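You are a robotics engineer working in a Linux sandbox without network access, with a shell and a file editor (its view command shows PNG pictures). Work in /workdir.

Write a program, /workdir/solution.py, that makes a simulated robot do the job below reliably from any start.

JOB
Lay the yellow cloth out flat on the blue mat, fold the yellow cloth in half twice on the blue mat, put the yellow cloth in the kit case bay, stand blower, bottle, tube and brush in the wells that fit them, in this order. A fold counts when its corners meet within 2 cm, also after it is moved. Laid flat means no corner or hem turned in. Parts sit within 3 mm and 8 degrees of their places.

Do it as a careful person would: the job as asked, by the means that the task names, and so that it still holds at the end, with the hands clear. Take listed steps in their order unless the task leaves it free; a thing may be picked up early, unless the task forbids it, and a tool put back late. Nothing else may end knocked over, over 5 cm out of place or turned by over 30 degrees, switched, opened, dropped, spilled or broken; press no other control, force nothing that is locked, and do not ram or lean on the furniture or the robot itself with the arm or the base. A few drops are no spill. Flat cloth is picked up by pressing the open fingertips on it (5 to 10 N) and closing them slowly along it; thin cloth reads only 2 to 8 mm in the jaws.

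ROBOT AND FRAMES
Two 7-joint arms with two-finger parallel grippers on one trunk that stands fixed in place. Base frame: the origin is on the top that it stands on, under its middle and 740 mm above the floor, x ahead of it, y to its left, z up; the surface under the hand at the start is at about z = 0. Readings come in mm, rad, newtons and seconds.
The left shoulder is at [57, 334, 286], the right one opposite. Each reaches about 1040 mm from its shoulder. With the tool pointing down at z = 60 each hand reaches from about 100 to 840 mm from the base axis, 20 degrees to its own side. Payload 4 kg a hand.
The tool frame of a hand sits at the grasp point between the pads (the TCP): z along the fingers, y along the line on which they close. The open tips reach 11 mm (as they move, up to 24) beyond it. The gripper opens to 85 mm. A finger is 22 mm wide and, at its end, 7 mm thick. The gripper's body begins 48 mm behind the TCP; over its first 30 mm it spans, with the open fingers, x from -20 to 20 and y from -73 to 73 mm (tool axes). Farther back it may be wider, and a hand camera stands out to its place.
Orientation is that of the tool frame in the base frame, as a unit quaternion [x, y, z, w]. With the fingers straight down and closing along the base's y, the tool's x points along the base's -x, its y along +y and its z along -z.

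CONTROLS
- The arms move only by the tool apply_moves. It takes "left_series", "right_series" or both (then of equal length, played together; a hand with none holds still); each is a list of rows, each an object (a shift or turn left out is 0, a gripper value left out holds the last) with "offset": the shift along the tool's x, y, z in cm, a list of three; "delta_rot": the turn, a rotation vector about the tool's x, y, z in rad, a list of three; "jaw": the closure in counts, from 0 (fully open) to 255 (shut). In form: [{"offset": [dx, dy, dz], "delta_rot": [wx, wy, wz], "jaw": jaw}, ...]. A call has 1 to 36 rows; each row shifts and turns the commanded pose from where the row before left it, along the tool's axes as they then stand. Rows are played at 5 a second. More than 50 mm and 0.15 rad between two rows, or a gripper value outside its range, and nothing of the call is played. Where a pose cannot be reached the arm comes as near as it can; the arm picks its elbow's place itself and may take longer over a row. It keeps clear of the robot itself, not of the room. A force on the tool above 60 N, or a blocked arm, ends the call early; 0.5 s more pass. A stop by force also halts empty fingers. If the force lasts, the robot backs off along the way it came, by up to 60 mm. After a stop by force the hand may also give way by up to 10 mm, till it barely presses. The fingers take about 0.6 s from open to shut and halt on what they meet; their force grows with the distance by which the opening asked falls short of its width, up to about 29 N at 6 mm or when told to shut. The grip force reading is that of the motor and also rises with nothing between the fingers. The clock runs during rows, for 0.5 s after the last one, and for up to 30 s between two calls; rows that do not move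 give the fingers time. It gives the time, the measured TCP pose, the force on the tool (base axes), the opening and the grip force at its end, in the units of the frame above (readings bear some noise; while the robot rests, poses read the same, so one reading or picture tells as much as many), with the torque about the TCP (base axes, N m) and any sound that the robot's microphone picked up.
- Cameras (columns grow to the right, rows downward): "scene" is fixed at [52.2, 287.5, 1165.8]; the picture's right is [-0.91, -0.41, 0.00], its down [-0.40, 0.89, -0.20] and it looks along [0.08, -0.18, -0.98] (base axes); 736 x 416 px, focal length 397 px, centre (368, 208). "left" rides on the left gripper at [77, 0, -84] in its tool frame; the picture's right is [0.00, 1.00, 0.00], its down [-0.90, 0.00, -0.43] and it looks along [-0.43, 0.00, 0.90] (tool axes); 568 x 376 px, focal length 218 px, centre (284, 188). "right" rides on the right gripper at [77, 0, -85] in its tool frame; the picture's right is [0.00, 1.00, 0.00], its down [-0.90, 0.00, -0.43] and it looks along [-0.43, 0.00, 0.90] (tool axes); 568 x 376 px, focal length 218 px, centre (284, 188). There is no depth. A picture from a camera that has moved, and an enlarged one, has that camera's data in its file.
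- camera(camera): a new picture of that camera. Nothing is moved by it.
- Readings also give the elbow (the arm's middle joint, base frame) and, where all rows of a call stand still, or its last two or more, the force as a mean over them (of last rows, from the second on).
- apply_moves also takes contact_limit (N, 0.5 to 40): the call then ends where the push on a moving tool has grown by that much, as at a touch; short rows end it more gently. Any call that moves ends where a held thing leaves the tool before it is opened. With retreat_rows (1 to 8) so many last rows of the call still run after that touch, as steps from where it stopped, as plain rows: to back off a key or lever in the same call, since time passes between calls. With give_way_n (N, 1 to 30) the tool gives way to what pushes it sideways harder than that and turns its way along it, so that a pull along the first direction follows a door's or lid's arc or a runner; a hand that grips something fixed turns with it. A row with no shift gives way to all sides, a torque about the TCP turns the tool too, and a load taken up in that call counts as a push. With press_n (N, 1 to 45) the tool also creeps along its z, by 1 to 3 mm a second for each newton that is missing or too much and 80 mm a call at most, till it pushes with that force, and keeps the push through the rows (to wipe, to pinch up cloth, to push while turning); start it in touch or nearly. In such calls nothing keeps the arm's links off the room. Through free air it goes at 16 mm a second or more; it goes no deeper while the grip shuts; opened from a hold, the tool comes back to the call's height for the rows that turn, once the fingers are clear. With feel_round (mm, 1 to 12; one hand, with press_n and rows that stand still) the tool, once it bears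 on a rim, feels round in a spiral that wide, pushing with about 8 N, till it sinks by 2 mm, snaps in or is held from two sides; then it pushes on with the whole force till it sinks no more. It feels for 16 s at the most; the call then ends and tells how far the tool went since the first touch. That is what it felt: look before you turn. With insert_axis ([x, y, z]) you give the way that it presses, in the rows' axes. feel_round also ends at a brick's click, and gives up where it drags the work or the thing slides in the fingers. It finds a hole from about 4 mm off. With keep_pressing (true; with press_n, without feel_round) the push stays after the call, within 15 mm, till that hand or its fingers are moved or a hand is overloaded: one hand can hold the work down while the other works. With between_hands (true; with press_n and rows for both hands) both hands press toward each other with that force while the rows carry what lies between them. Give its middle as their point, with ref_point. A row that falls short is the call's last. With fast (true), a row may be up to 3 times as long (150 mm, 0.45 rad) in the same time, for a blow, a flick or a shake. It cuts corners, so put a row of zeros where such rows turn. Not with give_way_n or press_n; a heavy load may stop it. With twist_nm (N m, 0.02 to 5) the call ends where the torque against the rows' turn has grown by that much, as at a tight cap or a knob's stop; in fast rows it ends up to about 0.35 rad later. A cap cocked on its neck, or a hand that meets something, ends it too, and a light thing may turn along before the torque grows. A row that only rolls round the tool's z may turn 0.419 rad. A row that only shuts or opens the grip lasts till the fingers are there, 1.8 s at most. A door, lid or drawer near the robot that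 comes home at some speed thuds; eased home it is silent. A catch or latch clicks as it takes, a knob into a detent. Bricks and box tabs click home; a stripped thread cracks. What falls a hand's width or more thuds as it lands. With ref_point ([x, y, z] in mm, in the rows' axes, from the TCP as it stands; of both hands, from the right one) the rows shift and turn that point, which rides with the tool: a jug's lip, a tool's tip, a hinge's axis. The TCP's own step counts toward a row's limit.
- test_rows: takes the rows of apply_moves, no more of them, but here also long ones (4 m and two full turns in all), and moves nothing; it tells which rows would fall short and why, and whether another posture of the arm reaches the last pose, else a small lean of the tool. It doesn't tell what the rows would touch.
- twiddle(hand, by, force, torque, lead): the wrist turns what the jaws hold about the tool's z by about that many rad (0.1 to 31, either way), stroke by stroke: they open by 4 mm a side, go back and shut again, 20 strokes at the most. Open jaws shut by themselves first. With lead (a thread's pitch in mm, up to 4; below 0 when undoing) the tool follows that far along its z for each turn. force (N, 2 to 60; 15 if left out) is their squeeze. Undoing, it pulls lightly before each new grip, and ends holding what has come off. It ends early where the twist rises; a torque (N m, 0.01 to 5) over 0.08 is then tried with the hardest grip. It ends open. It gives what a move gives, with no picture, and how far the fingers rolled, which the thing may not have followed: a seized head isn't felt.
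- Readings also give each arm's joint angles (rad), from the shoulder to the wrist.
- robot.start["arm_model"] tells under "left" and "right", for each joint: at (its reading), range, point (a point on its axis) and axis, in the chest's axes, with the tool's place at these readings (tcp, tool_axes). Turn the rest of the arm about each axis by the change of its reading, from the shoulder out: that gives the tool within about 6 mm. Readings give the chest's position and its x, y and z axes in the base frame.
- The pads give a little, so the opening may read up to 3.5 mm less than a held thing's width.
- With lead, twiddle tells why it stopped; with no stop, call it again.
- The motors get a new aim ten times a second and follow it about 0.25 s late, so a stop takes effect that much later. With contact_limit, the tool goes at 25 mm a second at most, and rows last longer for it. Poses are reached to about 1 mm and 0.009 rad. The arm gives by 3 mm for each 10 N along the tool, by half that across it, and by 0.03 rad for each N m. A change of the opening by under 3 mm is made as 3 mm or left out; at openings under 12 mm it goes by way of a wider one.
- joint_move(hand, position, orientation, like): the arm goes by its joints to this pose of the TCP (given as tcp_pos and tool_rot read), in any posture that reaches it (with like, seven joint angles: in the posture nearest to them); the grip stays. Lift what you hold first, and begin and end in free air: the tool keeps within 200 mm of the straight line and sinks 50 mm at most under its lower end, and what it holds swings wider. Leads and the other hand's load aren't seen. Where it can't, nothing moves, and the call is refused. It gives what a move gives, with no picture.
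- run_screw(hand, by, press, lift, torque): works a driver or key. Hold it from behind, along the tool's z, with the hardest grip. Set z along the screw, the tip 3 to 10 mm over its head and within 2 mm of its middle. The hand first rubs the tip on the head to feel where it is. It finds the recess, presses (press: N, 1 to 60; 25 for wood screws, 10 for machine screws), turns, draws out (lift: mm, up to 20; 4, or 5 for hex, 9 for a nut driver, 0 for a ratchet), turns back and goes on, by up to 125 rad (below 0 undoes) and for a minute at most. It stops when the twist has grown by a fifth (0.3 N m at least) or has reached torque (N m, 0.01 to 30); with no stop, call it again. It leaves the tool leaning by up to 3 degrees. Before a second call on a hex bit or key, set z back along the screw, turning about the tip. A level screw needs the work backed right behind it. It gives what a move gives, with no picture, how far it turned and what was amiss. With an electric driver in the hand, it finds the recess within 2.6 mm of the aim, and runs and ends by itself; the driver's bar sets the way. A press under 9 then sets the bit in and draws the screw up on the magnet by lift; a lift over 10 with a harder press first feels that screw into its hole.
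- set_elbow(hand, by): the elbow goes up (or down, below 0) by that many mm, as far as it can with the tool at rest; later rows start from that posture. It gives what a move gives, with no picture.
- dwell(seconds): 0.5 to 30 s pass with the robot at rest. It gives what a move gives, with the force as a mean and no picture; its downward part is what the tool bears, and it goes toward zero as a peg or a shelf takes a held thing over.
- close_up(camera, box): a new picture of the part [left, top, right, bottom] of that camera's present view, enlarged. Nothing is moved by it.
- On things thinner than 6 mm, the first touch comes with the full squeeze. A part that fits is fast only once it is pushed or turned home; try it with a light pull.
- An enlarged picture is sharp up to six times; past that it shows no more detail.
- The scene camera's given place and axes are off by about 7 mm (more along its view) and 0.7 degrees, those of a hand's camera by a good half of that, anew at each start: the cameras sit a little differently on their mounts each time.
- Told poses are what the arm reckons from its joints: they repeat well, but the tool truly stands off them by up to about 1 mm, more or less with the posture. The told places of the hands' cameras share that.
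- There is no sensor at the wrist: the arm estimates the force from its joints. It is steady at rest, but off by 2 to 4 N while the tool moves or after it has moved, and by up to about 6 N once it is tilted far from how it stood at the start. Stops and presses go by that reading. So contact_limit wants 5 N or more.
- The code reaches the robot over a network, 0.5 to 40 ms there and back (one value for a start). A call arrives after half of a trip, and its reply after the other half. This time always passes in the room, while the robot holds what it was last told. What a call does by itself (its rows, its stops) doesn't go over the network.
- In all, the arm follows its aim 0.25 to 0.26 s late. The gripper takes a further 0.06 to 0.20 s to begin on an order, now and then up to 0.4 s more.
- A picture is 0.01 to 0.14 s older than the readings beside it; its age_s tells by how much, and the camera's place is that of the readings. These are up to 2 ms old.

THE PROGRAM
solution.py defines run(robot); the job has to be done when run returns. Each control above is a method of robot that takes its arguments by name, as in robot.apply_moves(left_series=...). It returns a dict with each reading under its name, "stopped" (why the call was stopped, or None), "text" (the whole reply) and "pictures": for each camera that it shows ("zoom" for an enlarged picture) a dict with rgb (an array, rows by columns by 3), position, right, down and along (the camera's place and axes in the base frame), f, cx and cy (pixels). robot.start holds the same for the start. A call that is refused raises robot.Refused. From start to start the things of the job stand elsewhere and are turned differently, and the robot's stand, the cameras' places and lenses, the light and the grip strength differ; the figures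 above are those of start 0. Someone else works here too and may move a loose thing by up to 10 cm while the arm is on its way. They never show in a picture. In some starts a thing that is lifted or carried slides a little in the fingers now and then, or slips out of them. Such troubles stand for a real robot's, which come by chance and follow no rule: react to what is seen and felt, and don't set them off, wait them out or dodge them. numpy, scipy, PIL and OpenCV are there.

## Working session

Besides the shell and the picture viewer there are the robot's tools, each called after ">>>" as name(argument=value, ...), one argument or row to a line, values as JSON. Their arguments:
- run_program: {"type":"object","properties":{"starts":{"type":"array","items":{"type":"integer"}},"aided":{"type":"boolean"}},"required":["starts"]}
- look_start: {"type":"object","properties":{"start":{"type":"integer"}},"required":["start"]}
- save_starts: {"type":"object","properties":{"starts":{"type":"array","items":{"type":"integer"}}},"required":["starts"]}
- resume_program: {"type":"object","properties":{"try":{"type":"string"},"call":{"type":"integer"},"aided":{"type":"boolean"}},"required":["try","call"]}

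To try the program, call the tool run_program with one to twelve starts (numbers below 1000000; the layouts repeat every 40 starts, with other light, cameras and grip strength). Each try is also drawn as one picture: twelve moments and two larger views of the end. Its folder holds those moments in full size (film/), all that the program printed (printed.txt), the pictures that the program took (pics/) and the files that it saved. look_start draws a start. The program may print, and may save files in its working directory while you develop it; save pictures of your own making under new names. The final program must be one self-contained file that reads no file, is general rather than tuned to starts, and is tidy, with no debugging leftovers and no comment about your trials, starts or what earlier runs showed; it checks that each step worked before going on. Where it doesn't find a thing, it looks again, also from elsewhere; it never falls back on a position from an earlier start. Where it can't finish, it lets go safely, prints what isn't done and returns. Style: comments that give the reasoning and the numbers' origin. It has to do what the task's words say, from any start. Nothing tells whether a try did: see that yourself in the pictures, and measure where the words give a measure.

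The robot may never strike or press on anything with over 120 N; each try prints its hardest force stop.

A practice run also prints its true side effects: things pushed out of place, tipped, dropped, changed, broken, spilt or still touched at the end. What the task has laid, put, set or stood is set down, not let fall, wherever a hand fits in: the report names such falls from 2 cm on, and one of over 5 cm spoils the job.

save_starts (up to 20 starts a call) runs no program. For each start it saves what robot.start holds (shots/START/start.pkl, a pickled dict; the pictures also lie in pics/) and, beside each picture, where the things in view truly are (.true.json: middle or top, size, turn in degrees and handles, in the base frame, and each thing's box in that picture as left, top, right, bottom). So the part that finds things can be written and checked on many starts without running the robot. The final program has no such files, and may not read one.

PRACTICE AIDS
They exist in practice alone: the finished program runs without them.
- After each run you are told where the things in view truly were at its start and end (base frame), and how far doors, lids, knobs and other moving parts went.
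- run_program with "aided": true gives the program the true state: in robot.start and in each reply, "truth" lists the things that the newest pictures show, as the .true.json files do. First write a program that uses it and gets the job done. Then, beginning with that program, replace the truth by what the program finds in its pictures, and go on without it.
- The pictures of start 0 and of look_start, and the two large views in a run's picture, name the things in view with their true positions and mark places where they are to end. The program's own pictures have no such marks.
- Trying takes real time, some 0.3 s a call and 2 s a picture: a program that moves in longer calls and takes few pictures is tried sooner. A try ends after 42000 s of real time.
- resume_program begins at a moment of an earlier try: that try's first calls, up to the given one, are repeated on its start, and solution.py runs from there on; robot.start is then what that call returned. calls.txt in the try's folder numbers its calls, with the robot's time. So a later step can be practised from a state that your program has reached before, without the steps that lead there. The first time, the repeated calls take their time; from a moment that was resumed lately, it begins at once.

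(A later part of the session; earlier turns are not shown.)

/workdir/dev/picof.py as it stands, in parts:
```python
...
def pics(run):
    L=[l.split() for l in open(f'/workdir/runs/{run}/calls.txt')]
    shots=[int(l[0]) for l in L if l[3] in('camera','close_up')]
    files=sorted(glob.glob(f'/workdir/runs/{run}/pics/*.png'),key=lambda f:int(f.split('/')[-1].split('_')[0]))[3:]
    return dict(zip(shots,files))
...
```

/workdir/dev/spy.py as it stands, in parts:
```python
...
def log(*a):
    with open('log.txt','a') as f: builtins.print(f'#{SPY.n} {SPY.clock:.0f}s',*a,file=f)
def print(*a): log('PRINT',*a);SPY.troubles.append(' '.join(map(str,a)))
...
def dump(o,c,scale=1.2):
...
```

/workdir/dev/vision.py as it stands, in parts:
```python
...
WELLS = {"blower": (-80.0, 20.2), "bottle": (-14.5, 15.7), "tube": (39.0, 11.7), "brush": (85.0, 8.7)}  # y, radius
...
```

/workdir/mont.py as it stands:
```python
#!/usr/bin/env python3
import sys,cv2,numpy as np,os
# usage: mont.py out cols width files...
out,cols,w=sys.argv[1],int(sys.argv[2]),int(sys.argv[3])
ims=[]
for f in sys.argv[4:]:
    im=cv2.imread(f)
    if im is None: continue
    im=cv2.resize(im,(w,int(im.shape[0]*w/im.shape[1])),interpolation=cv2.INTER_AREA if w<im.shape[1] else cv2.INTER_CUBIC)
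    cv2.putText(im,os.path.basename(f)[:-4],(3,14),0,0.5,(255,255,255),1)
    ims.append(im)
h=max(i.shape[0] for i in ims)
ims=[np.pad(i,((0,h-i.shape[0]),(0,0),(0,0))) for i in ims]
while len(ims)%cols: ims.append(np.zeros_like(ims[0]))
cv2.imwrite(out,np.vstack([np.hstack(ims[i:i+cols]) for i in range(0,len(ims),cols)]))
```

```bash
cd /workdir; sed -n 280,520p dev/cloth.py
```

```text
        if not self.get_ready(shifted(way.poses[0], -marks["left"].slide, 70), marks["left"].opening, way.poses):
            return None
        log('way', round(way.cost), [(round(p.yaw), round(p.lean @ heading(p.yaw))) for q in (way.poses[0], way.poses[-1]) for p in q.values()])
        for hand, mark in marks.items():
            shift = outline.shift_in(self.site.eyes.look(hand, box_round(mark.rim, 55, 0, 5)), mark.rim + 8 * mark.inward)
            if shift is None and self.stage == HEAP:  # high folds shift with the point of view
                return None
            if shift is None:
                raise Trouble("the cloth is no longer where it was")
            shifts[hand] = at_height(shift + outline.rim(mark.rim, mark.inward) * mark.inward, 0)
        for wider, nearer in ((0, 0), (8, 12)):
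            mark = replace(marks["left"], opening=marks["left"].opening + wider)
            poses = spaced({hand: pose.moved(shifts[hand] + mark.point - marks["left"].point) for hand, pose in way.poses[0].items()}, -nearer)
            if not all(self.has_room(hand, pose, mark.opening + 4, 5) for hand, pose in shifted(poses, -mark.slide).items()):
                return None
            widths = self.pinch(poses, mark.opening, mark.slide).values()
            if RIDGE[0] < min(widths) and max(widths) < RIDGE[1]:
                more = np.linalg.norm(span_of(poses)) - np.linalg.norm(span_of(way.poses[0])) - SLACK
                return [spaced(pair, more) for pair in way.poses[1:]], mark.opening
            self.unpinch(poses, mark.opening, mark.slide)
            if max(widths) > RIDGE[1] or self.stage != HEAP:
                break
        return None

    # ------------------------------------------------------------ laying it flat

    @staticmethod
    def handles(outline):
        """The stretches of hem by which the cloth can be trailed out, each with its flaws in mm."""
        if outline.area < OPEN:
            return outline.hems + [(edge, 60 + (CLOTH - edge.length) / 3) for edge in outline.hem_parts if 120 < edge.length < CLOTH - 25]

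        def eared(tip):
            return any(np.linalg.norm(ear.tip - tip) < 30 for ear in outline.ears)

        def cut(tip):
            return np.linalg.norm(outline.line - tip, axis=1).min() * (1.5 if eared(tip) else 0.7)

        # A corner that is held stays as it is, so a hem should have its full length and no ear.
        sides = [(Edge(side.start + cut(side.start) * side.along, side.end - cut(side.end) * side.along), 25) for side in outline.sides]
        return [(edge, flaws + 2 * abs(CLOTH - edge.length) + 25 * (eared(edge.start) + eared(edge.end))) for edge, flaws in outline.hems + sides]

    def spread(self, outline):
        """Trails the cloth out by the neatest hem, or by a long part of one. Returns whether it did.
        A corner that tucked under tends to do so again, so chance has a growing share in the choice."""
        plans = []
        for number, (edge, flaws) in enumerate(sorted(self.handles(outline), key=lambda pair: pair[1])[:5]):
            marks, lead = edge_marks(edge), bearing(-edge.inward)
            for outward in (0, 180):
                if abs(wrap(outward - lead)) < 125 and max(mark.rim[0] for mark in marks) < self.site.far + 3:
                    end = self.middle + (CLOTH / 2 - marks[0].depth + outward / 30) * heading(outward)
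                    run = self.brink + 45 - end[0] if outward else min(end[0] - NEAR, 370)
                    way = self.trailing_way(marks, lead, np.hypot(CLOTH, CLOTH - edge.length) - marks[0].depth + 5, end, outward, run)
                    if way:
                        # Only the table's edge turns tucks out, and only in a hem that it hasn't just had.
                        tucks_stay = (outline.area > OPEN) * (45 * (outward == 0) + 45 * (abs(wrap(lead - self.held)) < 45))
                        plans.append((flaws + tucks_stay + way.cost / 4 + self.random.uniform(0, 6 * self.spreads), number, way, outward))
        tried = []
        for _, number, way, outward in sorted(plans, key=lambda plan: plan[0]):
            if number not in tried and len(tried) < 3:
                tried.append(number)
                log('spread', round(np.linalg.norm(span_of(way.poses[0])) + 2 * INSET), 'faces', round(bearing(-way.marks['left'].inward)), 'to', outward)
                path, opening = self.take(outline, way) or (None, None)
                if path:
                    self.arms.go(*(Step(poses, speed=150) for poses in path[:-7]), Step(rows=4),
                                 *(Step(poses, speed=speed) for poses, speed in zip(path[-7:-1], (150, 100, 130, 130, 50, 40))))
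                    self.unpinch(path[-1], opening, -(opening / 2 + 1.5) * heading(outward))
                    self.held = outward
                    return True
        return False

    def sweep(self, ear):
        """Turns out a corner that is folded over on top. A shut fingertip catches the flap from the inside,
        rises with it, tips it over its fold and smooths it down. Returns whether a hand had the room."""
        ways = []
        for hand, side, tilt in itertools.product(HANDS, (90, -90), (0, 12, -12, 24)):
            first = unwound(hand, tips_at(at_height(ear.tip, 0), bearing(ear.inward) + side, tilt))
            way = [first.moved(at_height((inside + 7) * ear.inward, z)) for inside, z in (
                (2 * ear.gap + 18, 15), (2 * ear.gap + 18, 3), (2 * ear.gap - 4, 3), (ear.gap, 8), (ear.gap - 8, 8),
                (ear.gap - 18, 1.5), (ear.gap - 28, 1.5), (ear.gap - 28, 70))]
            if all(self.has_room(hand, pose, 0) for pose in way):
                ways.append((abs(tilt) + abs(first.yaw - self.arms.aim[hand].yaw) / 20, hand, way))
        if not ways:
            return False
        _, hand, way = min(ways, key=lambda option: option[0])
        log('sweep', hand, R0(ear.tip), round(ear.gap))
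        self.site.travel({hand: way[0].raised(55), OTHER[hand]: ASIDE[OTHER[hand]]}, 0)
        self.arms.go(*(Step({hand: pose}, speed=speed) for pose, speed in zip(way, (120, 30, 50, 50, 50, 40, 40, 120))))
        return True

    def smooth(self, outline):
        """Wrinkles keep their shape and leave the cloth out of square. So two shut fingertips press on it near two corners
        and slide apart: it follows them, since they have more friction than the mat, till it is taut. This is done along both
        diagonals, or along two opposite sides, whichever fall shorter. Returns whether any fell short by more than 7 mm."""
        tips = outline.tips
        marks = [Mark(tip, unit(outline.middle - tip), 28) for tip in tips]

        def lack(pair):
            return CLOTH * np.sqrt(2 - (pair[1] - pair[0]) % 2) - np.linalg.norm(tips[pair[1]] - tips[pair[0]])

        pairs = max((((0, 2), (1, 3)), ((0, 1), (2, 3)), ((1, 2), (0, 3))), key=lambda pairs: max(map(lack, pairs)))
        log('lack', R0([lack(p) for p in ((0, 2), (1, 3), (0, 1), (2, 3), (1, 2), (0, 3))]))
        if max(map(lack, pairs)) < 7:
            return False
        for pair in sorted(pairs, key=lack):
            ends = [marks[index] for index in pair]
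            way = lack(pair) > 2 and self.pair_way(ends, [np.array([mark.point for mark in ends])])
            if way:
                start = shifted(way.poses[0], z=-PRESS)
                end = spaced(start, min(lack(pair), 35) + 9)
                self.site.travel(shifted(start, z=70), 0)
                self.arms.go(Step(shifted(start, z=13), speed=120), Step(start, speed=30), Step(rows=1), Step(end, speed=15),
                             Step(rows=1), Step(shifted(end, z=9), speed=30), Step(shifted(end, z=70)))
                if DEBUG: both(self.site, 'pulled', [])
        return True

    def corner_pinch(self, corner):
        """The left hand's pose and opening for pinching up a corner of the outline; None if it has no room."""
        edge = max(corner.before, corner.after, key=lambda edge: edge.length)
        if edge.length > 35 and corner.angle > 60:
            closing, opening = edge.inward, 30.0
            inset = min(self.random.uniform(16, 56), edge.length - 15)
            point = corner.tip + inset * (edge.along if edge is corner.after else -edge.along) + (3 + opening / 2) * closing
        else:
            closing, opening = left_of(corner.inward), 40.0
            point = corner.tip + (corner.gap + 20) * corner.inward
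        options = [unwound("left", tips_at(at_height(point, self.floor(point)), bearing(closing) + side, tilt))
                   for tilt in (0, 12, -12, 24, 36) for side in (90, -90)]
        options = [pose for pose in options if point[0] < self.site.far - 15
                   and self.has_room("left", pose, opening + 4) and in_reach("left", pose.raised(150))]
        pose = min(options, key=lambda pose: np.linalg.norm(pose.lean) + 0.05 * abs(pose.yaw - 100), default=None)
        return pose and (pose, opening)

    def take_corner(self, outline):
        """Lifts the cloth by the bend of its outline that looks most like one of its corners. Chance
        has a share in the choice, lest the same heap come about again and again."""
        def looks(corner):
            return (min(corner.before.length, corner.after.length, 50) - abs(corner.angle - 78) - 3 * corner.gap
                    + self.random.uniform(0, 20))

        pinches = filter(None, map(self.corner_pinch, sorted(outline.corners, key=looks, reverse=True)))
        for pose, opening in itertools.islice(pinches, 3):
            log('corner', R0(pose.pos), opening, R0(pose.lean), R0(np.sort(np.linalg.norm(SPY.corners()[:, :2] - pose.pos[:2], axis=1))) if SPY.truth else '')
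            self.site.unwind(20)
            self.site.travel({"left": pose.raised(70), "right": ASIDE["right"]}, opening)
            if self.pinch({"left": pose}, opening)["left"] > EMPTY:
                self.arms.go(Step({"left": pose.raised(150)}, speed=120))
                return
            self.unpinch({"left": pose}, opening)
        raise Trouble("no corner of the cloth could be pinched up")

    def scan(self):
        """Hangs the cloth from the left hand and turns it before the right one's camera."""
        yaws = HANG_YAWS if self.arms.aim["left"].yaw < HANG_YAWS.mean() else HANG_YAWS[::-1]
        self.arms.go(Step({"left": tips_at(HANG, yaws[0], 0), "right": WATCH}, {"right": JAW_MAX}, speed=150), Step(rows=8))
        if self.arms.winding("right") > 15:
            self.arms.unwind("right")
        views = {}
        for yaw in yaws:
            self.arms.go(Step({"left": tips_at(HANG, yaw, 0)}, rows=5), Step(rows=3))
            views[yaw] = self.site.eyes.look("right", box_round(HANG, 100, HANG[2] - 430, HANG[2] - 130))
        if DEBUG: dump_scan(HANG, views)
        return Drape(HANG, views)

    def snatch(self, tip):
        """Turns this tip of the hanging cloth toward the right hand, which takes it. Returns the spot, or None."""
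        yaw = HANG_YAWS.mean() + np.clip(wrap(-62 - tip.facing - HANG_YAWS.mean()), -150, 150)
        facing = np.clip(wrap(tip.facing + yaw), -70, -45)
        spot = HANG + turned(tip.point - 16 * unit(tip.point), yaw) - at_height(18 * heading(facing), 0)
        pose = tilted(spot, facing, 70)
        ready, there = (pose.moved(-back * pose.axes[:, 2]) for back in (100, tip_reach(0)))
        if not (in_reach("right", ready) and self.has_room("right", there, 56)):
            log('no reach', R0(spot), round(facing))
            return None
        turn_rows = int(abs(yaw - self.arms.aim["left"].yaw) / 6) + 1
        self.arms.go(Step({"left": tips_at(HANG, yaw, 0), "right": ready}, {"right": 56}, rows=turn_rows), Step(rows=10))
        self.arms.go(Step({"right": there}, speed=80), Step(jaws={"right": 0}, rows=4), Step(rows=1))
        log('snatch', round(tip.distance), round(tip.seen, 1), round(np.linalg.norm(tip.point[:2])), R0(spot), round(facing), self.arms.width("right"))
        if self.arms.width("right") > EMPTY:
            return spot
        self.arms.go(Step(jaws={"right": 56}, rows=2), Step({"right": ready}))
        return None

    def lay_from_air(self, spot):
        """Swings the line between the two grips level, and trails the cloth onto the mat toward the
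        robot. The grips stay crumpled, but the hem that hung lowest comes to lie free and straight."""
        span = np.linalg.norm(spot - HANG) - 4
        far, y = self.site.far, self.middle[1] - 10
        yaws = {"left": 90 if self.arms.aim["left"].yaw < 180 else 255, "right": -90}
        way = [{hand: eased(hand, holding([far + dx, y + SIDE[hand] * span / 2, z], yaws[hand], (0, 0))) for hand in HANDS}
               for dx, z in ((30, 335), (-35, 270), (-165, 140), (-285, 25), (-315, 10))]
        now, first, swing = dict(self.arms.aim), unit(HANG - spot), []
        for share in np.linspace(0, 1, 7)[1:]:
            line = span * unit((1 - share) * first + share * np.array([0, 1, 0]))
            upper = HANG + [share, share, share ** 2] * ([far + 30, y + span / 2, 335] - HANG)
            poses = {hand: now[hand].toward(way[0][hand], share) for hand in HANDS}
            swing.append({hand: holding(point, pose.yaw, pose.lean)
                          for (hand, pose), point in zip(poses.items(), (upper, upper - line))})
        self.arms.go(*(Step(poses, speed=150) for poses in swing), Step(rows=5))
        log('level', round(span), [self.arms.width(h) for h in HANDS])
        if DEBUG: SPY.peek()
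        self.arms.go(*(Step(poses, speed=140) for poses in way[1:]),
                     Step(shifted(way[-1], z=6), dict.fromkeys(HANDS, 36), rows=3), Step(rows=2),
                     Step(shifted(way[-1], z=90), speed=150))

    def flatten(self, outline):
        """Held at both ends of a hem, the cloth falls open. A heap shows no hem, so it is first hung
        from one corner, which brings the next ones out along its lower rim."""
        self.swept = outline.area > OPEN and not self.swept and (any([self.sweep(ear) for ear in outline.ears])
                                                                 or not outline.ears and self.smooth(outline))
        if self.swept:
            return
        self.spreads += 1
        if self.spreads <= (8 if outline.area > 0.8 * CLOTH ** 2 else 3):
            if self.spread(outline) or outline.area > 0.9 * CLOTH ** 2 and self.spreads < 4:
                return
        self.spreads = 0
        self.take_corner(outline)
        tips = sorted((tip for tip in self.scan().tips if 200 < tip.distance < 345), key=lambda tip: -tip.promise)
        log('tips', R0([(t.distance, t.promise) for t in tips[:4]]))
        for tip in tips[:3]:
            spot = self.snatch(tip)
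            if spot is not None:
                self.lay_from_air(spot)
                return
        raise Trouble("no second corner of the hanging cloth could be taken")

    # ------------------------------------------------------------ folding and stowing

    def crease_way(self, outline, across):
        """The way to lift the cloth by the middles of the side that faces across and of the opposite one, and to trail it
        down toward the case, which is then not in the way. The strip is to lie midway between the shoulders, along x,
        with its far end overhanging the table."""
        sides, hang = [outline.side(across), outline.side(across + 180)], CLOTH / 2 + 8
        line = sides[0].middle - sides[1].middle
        end, ways = np.array([self.brink + OVERHANG[STRIP] - np.linalg.norm(line) / 2, CLOTH / 4 - 14]), []
        for lead in bearing(line) + np.array([90, -90]):
            marks, swing = [CreaseMark(side.middle - LOOP / 2 * heading(lead), side.inward, 36) for side in sides], wrap(90 - lead)
            points = np.array([mark.point for mark in marks])
            start = points.mean(axis=0)
            up, top = np.array([end[0], min(start[1], -30), hang + CASE_TOP]), at_height(end - (0, 240), hang + CASE_TOP)
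```

```bash
cd /workdir; cat dev/t24.py; ls runs/059_start40 runs/059_start16; grep -n -i "hold\|PRINT\|pick\|stands" runs/059_start40/log.txt | cut -c1-200 | head -40
```

```text
from fake import *
class O:
    def __init__(s,*a): s.R=rect(*a)
    def side(s,b): return s.R[int(b)%360]
    def shift_in(s,*a): return np.zeros(2)
    def rim(s,*a): return 0.
class A(Arms):
    def __init__(s): s.aim={h:Pose([400,200*SIDE[h],380],90*SIDE[h]) for h in HANDS};s.jaw=dict.fromkeys(HANDS,85.);s.t=0;s.bad=0;s.gap=s.ag=99;s.ez=0
    def move(s,*steps,**o):
        hands=[h for h in HANDS if any(h in {**(q.poses or {}),**(q.jaws or {})} for q in steps)];assert hands
        rows=s.rows_for(steps,hands);s.t+=.2*len(rows)+.5
        for r,aim,jaw in rows:
            b=[h for h in hands if not in_reach(h,aim[h],170)]
            if b and not s.bad: print('   BAD',b,aim[b[0]].pos.round(),round(aim[b[0]].yaw),aim[b[0]].lean.round(),plain_posture(b[0],aim[b[0]]).round())
            if arms_gap(aim)<s.ag: s.at=aim['right'].pos.round()
            s.bad+=len(b);s.ag=min(s.ag,arms_gap(aim));s.gap=min(s.gap,hands_gap(aim,max(jaw.values())),*(SITE.clearance(hand_balls(aim[h],jaw[h])) for h in hands))
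        _,s.aim,s.jaw=rows[-1]
    def pose(s,h): return s.aim[h]
    def width(s,h): return 2.
    def winding(s,h): return 0
    def can_follow(s,w): return True
E0=G['eased']
def ez(h,p):
    q=E0(h,p);SITE.arms.ez=max(SITE.arms.ez,np.linalg.norm(q.lean-p.lean));return q
G['eased']=ez;import sys;G['VAR']=lambda:int(sys.argv[1])
for cx,cy in((345,260),(345,360),(295,260),(295,360)):
    SITE=s=site(cx,cy);s.arms=A();s.eyes=types.SimpleNamespace(look=lambda *a:None);c=Cloth(s);m=c.middle
    c.corner_seen=lambda h,g,*a:g+.5
    def go(n,stage,*r):
        c.stage=stage;c.advance(O(*r));a=s.arms
        print(' ',n,round(a.t),'bad',a.bad,'gap',round(a.gap),round(a.ag),a.at,'ez',round(a.ez),end=' |');a.t=a.bad=a.ez=0;a.gap=a.ag=99;a.aim={h:Pose([400,200*SIDE[h],380],70*SIDE[h]) for h in HANDS}
    go('F1',FLAT,m[0]-155,m[0]+155,m[1]-155,m[1]+155)
    go('T2',STRIP,c.brink-294,c.brink+16,-77,77)
    go('stow',PACKET,s.far-171,s.far-16,-77,77);print()
runs/059_start16:
calls.txt
film
film.png
hold055.jpg
hold091.jpg
hold104.jpg
log.txt
o00.pkl
o00.png
pics
printed.txt
solution.py

runs/059_start40:
calls.txt
film
film.png
hold056.jpg
hold068.jpg
hold081.jpg
hold093.jpg
hold122.jpg
hold152.jpg
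log.txt
o00.pkl
o00.png
pics
printed.txt
solution.py
5:#51 38s pick blower right -90 30 [0.0,-0.2,0.0] 0.96 err[0.7,0.8,0.0]
7:#56 48s hold 0.81 0.8 true err[0.7,0.8,1.3]
8:#59 53s stands blower [-0.2,-1.1] 0.96 err[0.8,-0.1,0.0]
9:#63 56s pick tube right -45 15 [0.0,0.4,0.0] 0.93 err[-0.1,0.2,0.0]
11:#68 64s hold 0.65 0.66 true err[0.2,-0.1,0.0]
12:#71 70s stands tube [0.5,0.0] 0.94 err[0.5,0.0,0.0]
13:#75 73s pick bottle right 15 15 [0.8,0.0,0.0] 0.94 err[0.7,0.4,0.0]
15:#81 88s hold 0.79 0.82 true err[0.1,0.0,0.2]
16:#84 93s stands bottle [0.8,0.1] 0.92 err[0.8,0.1,0.0]
17:#88 96s pick brush right -60 15 [0.8,0.2,0.0] 0.78 err[0.2,0.2,0.0]
19:#93 107s hold 0.79 0.68 true err[0.6,0.6,0.4]
20:#93 107s HOLD CHANGED [28.8,-9.0,-2.2] 0.98 err[3.8,-4.9,11.6]
21:#97 114s stands brush [-0.5,3.0] 0.06 err[-6.5,7.0,29.0]tilt90
22:#97 114s PRINT Trying again: the brush doesn't stand where it was set down
24:#115 126s pick brush right -240 68 [2.3,-2.0,0.0] 0.92 err[0.2,0.8,0.0]tilt90
26:#122 143s hold 0.77 0.61 true err[0.1,-1.1,0.0]
27:#122 143s HOLD CHANGED [-23.0,2.5,2.5] 0.75 err[0.1,-4.7,7.0]
28:#126 150s stands brush [-4.9,-18.8] 0.55 err[0.1,-8.7,29.0]tilt90
29:#126 150s PRINT Trying again: the brush doesn't stand where it was set down
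32:#146 172s pick brush right -275 68 [0.4,-0.2,0.0] 0.92 err[1.5,0.0,0.0]tilt90
34:#152 183s hold 0.75 0.61 true err[0.8,-0.1,-0.9]
35:#152 183s HOLD CHANGED [-24.0,-1.2,2.2] 0.73 err[0.6,-1.9,9.8]
36:#156 189s stands brush [-6.0,-19.8] 0.54 err[-1.0,-8.7,29.0]tilt90
37:#156 189s PRINT Trying again: the brush doesn't stand where it was set down
40:#172 204s PRINT Trying again: no way was found to move the brush
42:#186 208s PRINT Trying again: no way was found to move the brush
44:#200 213s PRINT Trying again: no way was found to move the brush
```

```bash
cd /workdir; python3 mont.py /tmp/h.png 3 520 runs/059_start40/hold093.jpg runs/059_start40/hold122.jpg runs/059_start40/hold152.jpg runs/059_start16/hold055.jpg runs/059_start16/hold091.jpg runs/059_start16/hold104.jpg; grep -i "hold\|PRINT\|pick\|stands" runs/059_start16/log.txt | cut -c1-200 | head -20; echo; grep -h "HOLD CHANGED" -B1 runs/0[45]*/log.txt | cut -c1-120 | head -80; ls runs/059_start40/pics | head -30
```

```text
#50 38s pick blower right -90 30 [-0.4,0.2,0.0] 0.94 err[0.2,-0.7,0.0]
#55 48s hold 0.83 0.82 true err[0.3,-0.9,0.9]
#58 53s stands blower [0.1,-0.2] 0.93 err[0.1,-0.6,0.0]
#62 56s pick brush right -30 15 [0.4,-0.4,0.0] 0.64 err[0.4,-1.0,0.0]
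#66 63s PRINT Trying again: a move ended early: stopped in row 8 (right hand): the held thing left the tool; the commanded pose is now the measured one
#66 63s PRINT While letting go: the brush isn't in the hand
#86 77s pick tube right -90 15 [-0.2,0.0,0.0] 0.88 err[0.1,-1.3,0.0]
#91 85s hold 0.77 0.83 true err[0.2,-0.5,-0.4]
#94 90s stands tube [0.5,-0.6] 0.86 err[0.5,-1.0,0.0]
#98 94s pick brush right -140 68 [3.0,2.4,0.0] 0.9 err[0.5,-0.9,0.0]tilt90
#104 111s hold 0.73 0.55 true err[-0.3,-0.5,-0.2]
#104 111s HOLD CHANGED [-31.8,16.0,0.2] 0.75 err[1.1,-8.6,-2.3]
#108 118s stands brush [-2.0,0.0] 0.08 err[0.0,15.6,29.0]tilt90
#108 118s PRINT Trying again: the brush doesn't stand where it was set down
#124 132s PRINT Trying again: no way was found to move the brush
#138 137s PRINT Trying again: no way was found to move the brush
#152 142s PRINT Trying again: no way was found to move the brush
#166 146s PRINT Trying again: no way was found to move the brush

#69 72s hold 0.85 0.74 true err[-1.0,-1.7,0.3]
#69 72s HOLD CHANGED [-0.5,5.5,-3.0] 0.83 err[1.4,-0.3,-5.2]
--
#438 670s hold 0.75 0.6 true err[1.7,-1.5,3.5]tilt5
#438 670s HOLD CHANGED [4.2,6.0,2.0] 0.81 err[0.8,0.1,-2.6]tilt5
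--
#718 1118s hold 0.78 0.67 true err[-0.2,0.4,2.9]tilt4
#718 1118s HOLD CHANGED [3.0,10.4,-3.0] 0.84 err[1.9,-3.2,-7.3]tilt4
--
#554 946s hold 0.88 0.63 true err[-1.6,2.3,13.1]tilt1
#554 946s HOLD CHANGED [6.8,15.9,-2.0] 0.95 err[1.0,-2.2,-2.4]tilt1
--
#557 958s hold 0.95 0.83 true err[1.2,-1.9,-2.6]tilt5
#557 958s HOLD CHANGED [-1.8,2.0,-2.0] 0.94 err[1.7,-2.9,-4.7]tilt5
--
#664 1049s hold 0.76 0.61 true err[0.3,-0.7,0.5]
#664 1049s HOLD CHANGED [25.8,22.2,-6.6] 0.89 err[10.7,-18.8,-15.5]
--
#104 111s hold 0.73 0.55 true err[-0.3,-0.5,-0.2]
#104 111s HOLD CHANGED [-31.8,16.0,0.2] 0.75 err[1.1,-8.6,-2.3]
--
#93 107s hold 0.79 0.68 true err[0.6,0.6,0.4]
#93 107s HOLD CHANGED [28.8,-9.0,-2.2] 0.98 err[3.8,-4.9,11.6]
--
#122 143s hold 0.77 0.61 true err[0.1,-1.1,0.0]
#122 143s HOLD CHANGED [-23.0,2.5,2.5] 0.75 err[0.1,-4.7,7.0]
--
#152 183s hold 0.75 0.61 true err[0.8,-0.1,-0.9]
#152 183s HOLD CHANGED [-24.0,-1.2,2.2] 0.73 err[0.6,-1.9,9.8]
--
#81 88s hold 0.73 0.2 true err[17.1,-4.4,15.8]tilt14
#81 88s HOLD CHANGED [-30.0,28.1,2.0] 0.88 err[-3.9,1.2,-6.1]tilt14
000_left.json
000_left.png
000_right.json
000_right.png
000_scene.json
000_scene.png
005_left.json
005_left.png
006_right.json
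006_right.png
007_zoom.json
007_zoom.png
008_zoom.json
008_zoom.png
010_zoom.json
010_zoom.png
011_left.json
011_left.png
012_right.json
012_right.png
015_zoom.json
015_zoom.png
016_left.json
016_left.png
017_right.json
017_right.png
019_zoom.json
019_zoom.png
020_right.json
020_right.png
```

View /tmp/h.png

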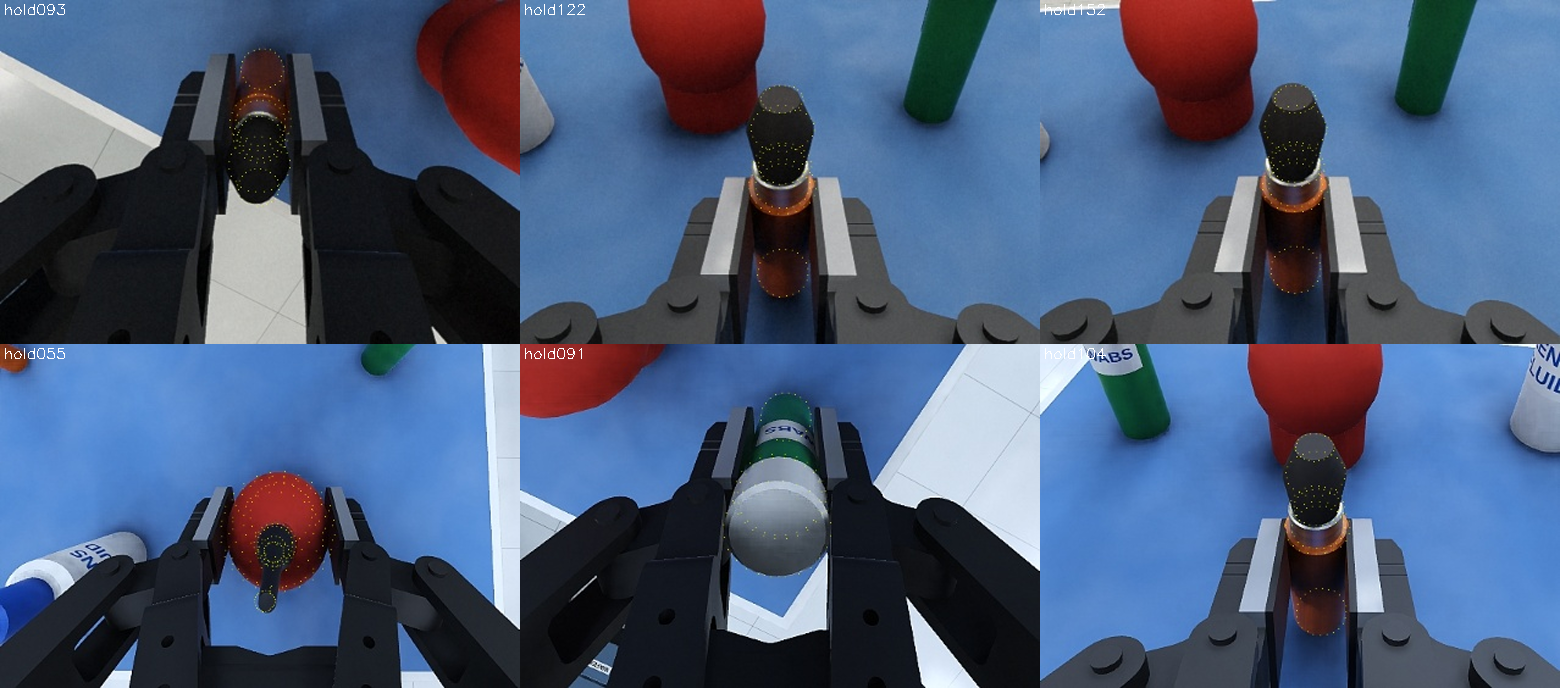

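```bash
cd /workdir; cat dev/off.py dev/picof.py dev/fake.py; sed -n 86,96p runs/059_start40/calls.txt | cut -c1-150; cat runs/059_start40/pics/093_zoom.json | head -c 600; ls runs/*/hold*.jpg | wc -l; ls -d runs/*/pics | wc -l
```

```text
import json,cv2,numpy as np,glob
def load(f):
    f=f[:-4] if f.endswith('.png') else f
    p={k:(np.array(v,float) if isinstance(v,list) else v) for k,v in json.load(open(f+'.json')).items()}
    p['rgb']=cv2.imread(f+'.png')[...,::-1].copy();return p
def truth(s): return {t['name']:t for t in json.load(open(f'/workdir/shots/{s}/pics/000_scene.true.json'))['things']}
def proj(p,P):
    d=np.asarray(P,float)-p['position'];z=d@p['along']
    return np.stack([p['cx']+p['f']*(d@p['right'])/z,p['cy']+p['f']*(d@p['down'])/z],-1)
def samp(p,P):
    m=proj(p,P).astype(np.float32)-.5
    return cv2.remap(p['rgb'],m[...,0],m[...,1],cv2.INTER_CUBIC)
def save(name,im): cv2.imwrite('/workdir/pics/'+name+'.png',np.ascontiguousarray(im[...,::-1]))
def tile(ims,cols):
    h=max(i.shape[0] for i in ims);w=max(i.shape[1] for i in ims)
    ims=[np.pad(i,((0,h-i.shape[0]),(0,w-i.shape[1]),(0,0))) for i in ims]
    while len(ims)%cols: ims.append(np.zeros_like(ims[0]))
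    return np.vstack([np.hstack(ims[i:i+cols]) for i in range(0,len(ims),cols)])
def code(*names):
    g={'__name__':'__main__'}
    exec('\n'.join(open(f'/workdir/dev/{n}.py').read() for n in names),g);return g
def draw_outline(G,o,half=190,scale=1.5,k=0,centre=None):
    c=o.middle if centre is None else centre
    pts=G['grid'](c-half,c+half,1/scale)[::-1,::-1]
    im=np.ascontiguousarray(samp(dict(position=o.views[k].position,right=o.views[k].axes[:,0],down=o.views[k].axes[:,1],along=o.views[k].axes[:,2],f=o.views[k].f,cx=o.views[k].centre[0],cy=o.views[k].centre[1],rgb=o.views[k].picture['rgb']),G['at_height'](pts,1)))
    px=lambda p:tuple(int(round(v)) for v in((pts[0,0]-p)*scale)[::-1])
    for p in o.line[::2]: cv2.circle(im,px(p),0,(255,255,255),1)
    for q in o.corners:
        good=abs(q.angle-90)<15
        for e in(q.before,q.after): cv2.line(im,px(e.start),px(e.end),(255,0,0) if good else (0,255,0),1)
        cv2.putText(im,f'{q.angle:.0f} {q.before.length:.0f}/{q.after.length:.0f}',px(q.tip),0,.4,(255,255,255),1)
    return im,px
import glob,re,sys
def pics(run):
    L=[l.split() for l in open(f'/workdir/runs/{run}/calls.txt')]
    shots=[int(l[0]) for l in L if l[3] in('camera','close_up')]
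    files=sorted(glob.glob(f'/workdir/runs/{run}/pics/*.png'),key=lambda f:int(f.split('/')[-1].split('_')[0]))[3:]
    return dict(zip(shots,files))
def pic_of(run,call): return pics(run)[call]
if __name__=='__main__':
    print(' '.join(pic_of(sys.argv[1]+'_start'+a.split('#')[0],int(c)) for a in sys.argv[2:] for c in a.split('#')[1].split(',')))
from off import *
G=code('core','vision','survey','outline','hang','cloth','parts');G['log']=lambda *a:None;G['DEBUG']=False;G['R0']=lambda *a:''
globals().update({k:v for k,v in G.items() if not k.startswith('__')})
import types,time
def site(cx,cy):
    s=Site.__new__(Site);s.case=Case(np.array([cx,cy],float),0);s.far=cx+186;s.right=cy-732;s.things={};s.stood=[]
    s.arms=types.SimpleNamespace(aim={h:Pose([400,200*SIDE[h],380],90*SIDE[h]) for h in HANDS});return s
def show(w): return None if w is None else (round(w.cost),w.ends['left'],[(round(p.yaw),round(float(p.lean@heading(p.yaw)))) for q in(w.poses[0],w.poses[-1]) for p in q.values()])
def rect(x0,x1,y0,y1):
    P=np.array([[x1,y0],[x1,y1],[x0,y1],[x0,y0]],float)
    return {b:Edge(P[i],P[(i+1)%4]) for i,b in enumerate((0,90,180,270))}
if __name__=='__main__':
  for cx,cy in((345,360),(295,360),(345,260),(295,260)):
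    c=Cloth(site(cx,cy));m=c.middle;print('==',cx,cy,m)
    R=rect(m[0]-155,m[0]+155,m[1]-155,m[1]+155)
    for b,out in((0,0),(180,180),(90,0),(90,180),(270,0),(270,180)):
        t=time.time();end=m+155*heading(out);run=min(end[0]-29-NEAR,370) if out==0 else 335
        print('spread',b,out,show(c.trailing_way(R[b],281,end,out,run)),round(time.time()-t,1))
    def fold(R,o,layers):
        start,end=pinch_points(R[o],29),pinch_points(R[(o+180)%360],29,4+3*layers)[::-1]
        t=time.time();print('fold',o,show(c.pair_way([start+s*(end-start)+90*np.sin(np.pi*s)*UP for s in np.linspace(0,1,11)])),round(time.time()-t,1))
    fold(R,180,1)
    R=rect(m[0],m[0]+155,m[1]-155,m[1]+155);fold(R,90,2);fold(R,270,2)
    for y in(m[1]-150,m[1]):
        R=rect(m[0],m[0]+150,y,y+155);print('stow',show(c.trailing_way(R[0],133,c.site.case.place(BAY_MIDDLE+[75,0]),0,135)))
86 93.1 s test_rows
87 96.3 s apply_moves
88 96.3 s close_up
89 98.2 s apply_moves
90 100.3 s apply_moves
91 100.4 s close_up
92 107.2 s apply_moves
93 107.3 s close_up
94 109.1 s apply_moves
95 110.3 s apply_moves
96 113.8 s apply_moves
334
85cat: runs/059_start40/pics/093_zoom.json: No such file or directory
```

```bash
cd /workdir/dev; cat > t41.py <<'E'
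from fake import *
from picof import pics
import re,pickle,os
D=[]
for d in sorted({os.path.dirname(f) for f in glob.glob('/workdir/runs/0[3-9]*/hold*.jpg')}):
    run=os.path.basename(d)
    try: P=pics(run)
    except Exception as e: continue
    cur=None;L=open(d+'/log.txt').read().split('\n')
    for i,l in enumerate(L):
        w=l.split()
        if len(w)<3 or not w[0].startswith('#'): continue
        n=int(w[0][1:])
        if w[2]=='pick': cur=dict(run=run,name=w[3],hand=w[4],tilt=float(w[6]),lying='tilt' in l and 'tilt9' in l or 'tilt8' in l)
        if w[2]=='grip' and cur: cur['A']=P.get(n+1)
        if w[2]=='hold' and cur and cur.get('A') and P.get(n) and 'true' in l:
            m=re.search(r'err\[(.*?)\]',l)
            if not m: continue
            D.append(dict(cur,B=P[n],n=n,old=(float(w[3]),float(w[4])),err=np.array(eval(m.group(1))),line=l))
print(len(D),{k:sum(d['name']==k for d in D) for k in WELLS})
pickle.dump(D,open('state/holds.pkl','wb'))
for d in D:
    if np.linalg.norm(d['err'])>3 or d['old'][0]-d['old'][1]>.08: print(d['run'],d['name'],d['tilt'],d['line'])
E
python3 t41.py
```

```text
243 {'blower': 74, 'bottle': 55, 'tube': 58, 'brush': 56}
047_start1 bottle 30.0 #69 72s hold 0.85 0.74 true err[-1.0,-1.7,0.3]
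047_start1 blower 30.0 #438 670s hold 0.75 0.6 true err[1.7,-1.5,3.5]tilt5
047_start10 blower 30.0 #669 1047s hold 0.77 0.72 true err[-1.3,2.6,2.7]tilt12
047_start10 bottle 14.0 #718 1118s hold 0.78 0.67 true err[-0.2,0.4,2.9]tilt4
047_start10 bottle 14.0 #721 1130s hold 0.84 0.76 true err[1.8,-3.3,-7.2]tilt1
047_start2 bottle 14.0 #554 946s hold 0.88 0.63 true err[-1.6,2.3,13.1]tilt1
047_start2 bottle 14.0 #557 958s hold 0.95 0.83 true err[1.2,-1.9,-2.6]tilt5
047_start2 bottle 14.0 #587 998s hold 0.78 0.76 true err[-0.1,0.3,3.7]tilt4
047_start3 bottle 15.0 #83 108s hold 0.79 0.7 true err[-0.6,1.3,4.7]
047_start4 blower 30.0 #581 869s hold 0.74 0.65 true err[-0.2,0.2,4.1]tilt4
047_start6 tube 15.0 #83 90s hold 0.81 0.72 true err[-0.5,0.2,-1.0]tilt1
047_start7 blower 30.0 #472 765s hold 0.77 0.75 true err[2.9,1.1,1.0]
056_start13 bottle 15.0 #81 83s hold 0.81 0.72 true err[-0.3,-0.1,5.6]tilt1
056_start19 tube 14.0 #664 1049s hold 0.76 0.61 true err[0.3,-0.7,0.5]
056_start19 tube 14.0 #667 1063s hold 0.89 0.95 true err[5.0,-10.4,-23.5]tilt26
056_start19 tube 68.0 #694 1095s hold 0.65 0.59 true err[-0.2,-1.2,9.6]tilt7
058_start40 brush 15.0 #93 107s hold 0.78 0.7 true err[0.5,-0.2,0.6]
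058_start61 blower 30.0 #54 47s hold 0.85 0.76 true err[-0.3,0.8,2.1]tilt2
059_start0 brush 15.0 #93 108s hold 0.8 0.72 true err[1.5,-2.0,-0.4]
059_start16 brush 68.0 #104 111s hold 0.73 0.55 true err[-0.3,-0.5,-0.2]
059_start40 brush 15.0 #93 107s hold 0.79 0.68 true err[0.6,0.6,0.4]
059_start40 brush 68.0 #122 143s hold 0.77 0.61 true err[0.1,-1.1,0.0]
059_start40 brush 68.0 #152 183s hold 0.75 0.61 true err[0.8,-0.1,-0.9]
059_start66 blower 30.0 #131 130s hold 0.8 0.72 true err[0.6,-0.2,0.5]
059_start80 bottle 15.0 #81 88s hold 0.73 0.2 true err[17.1,-4.4,15.8]tilt14
```

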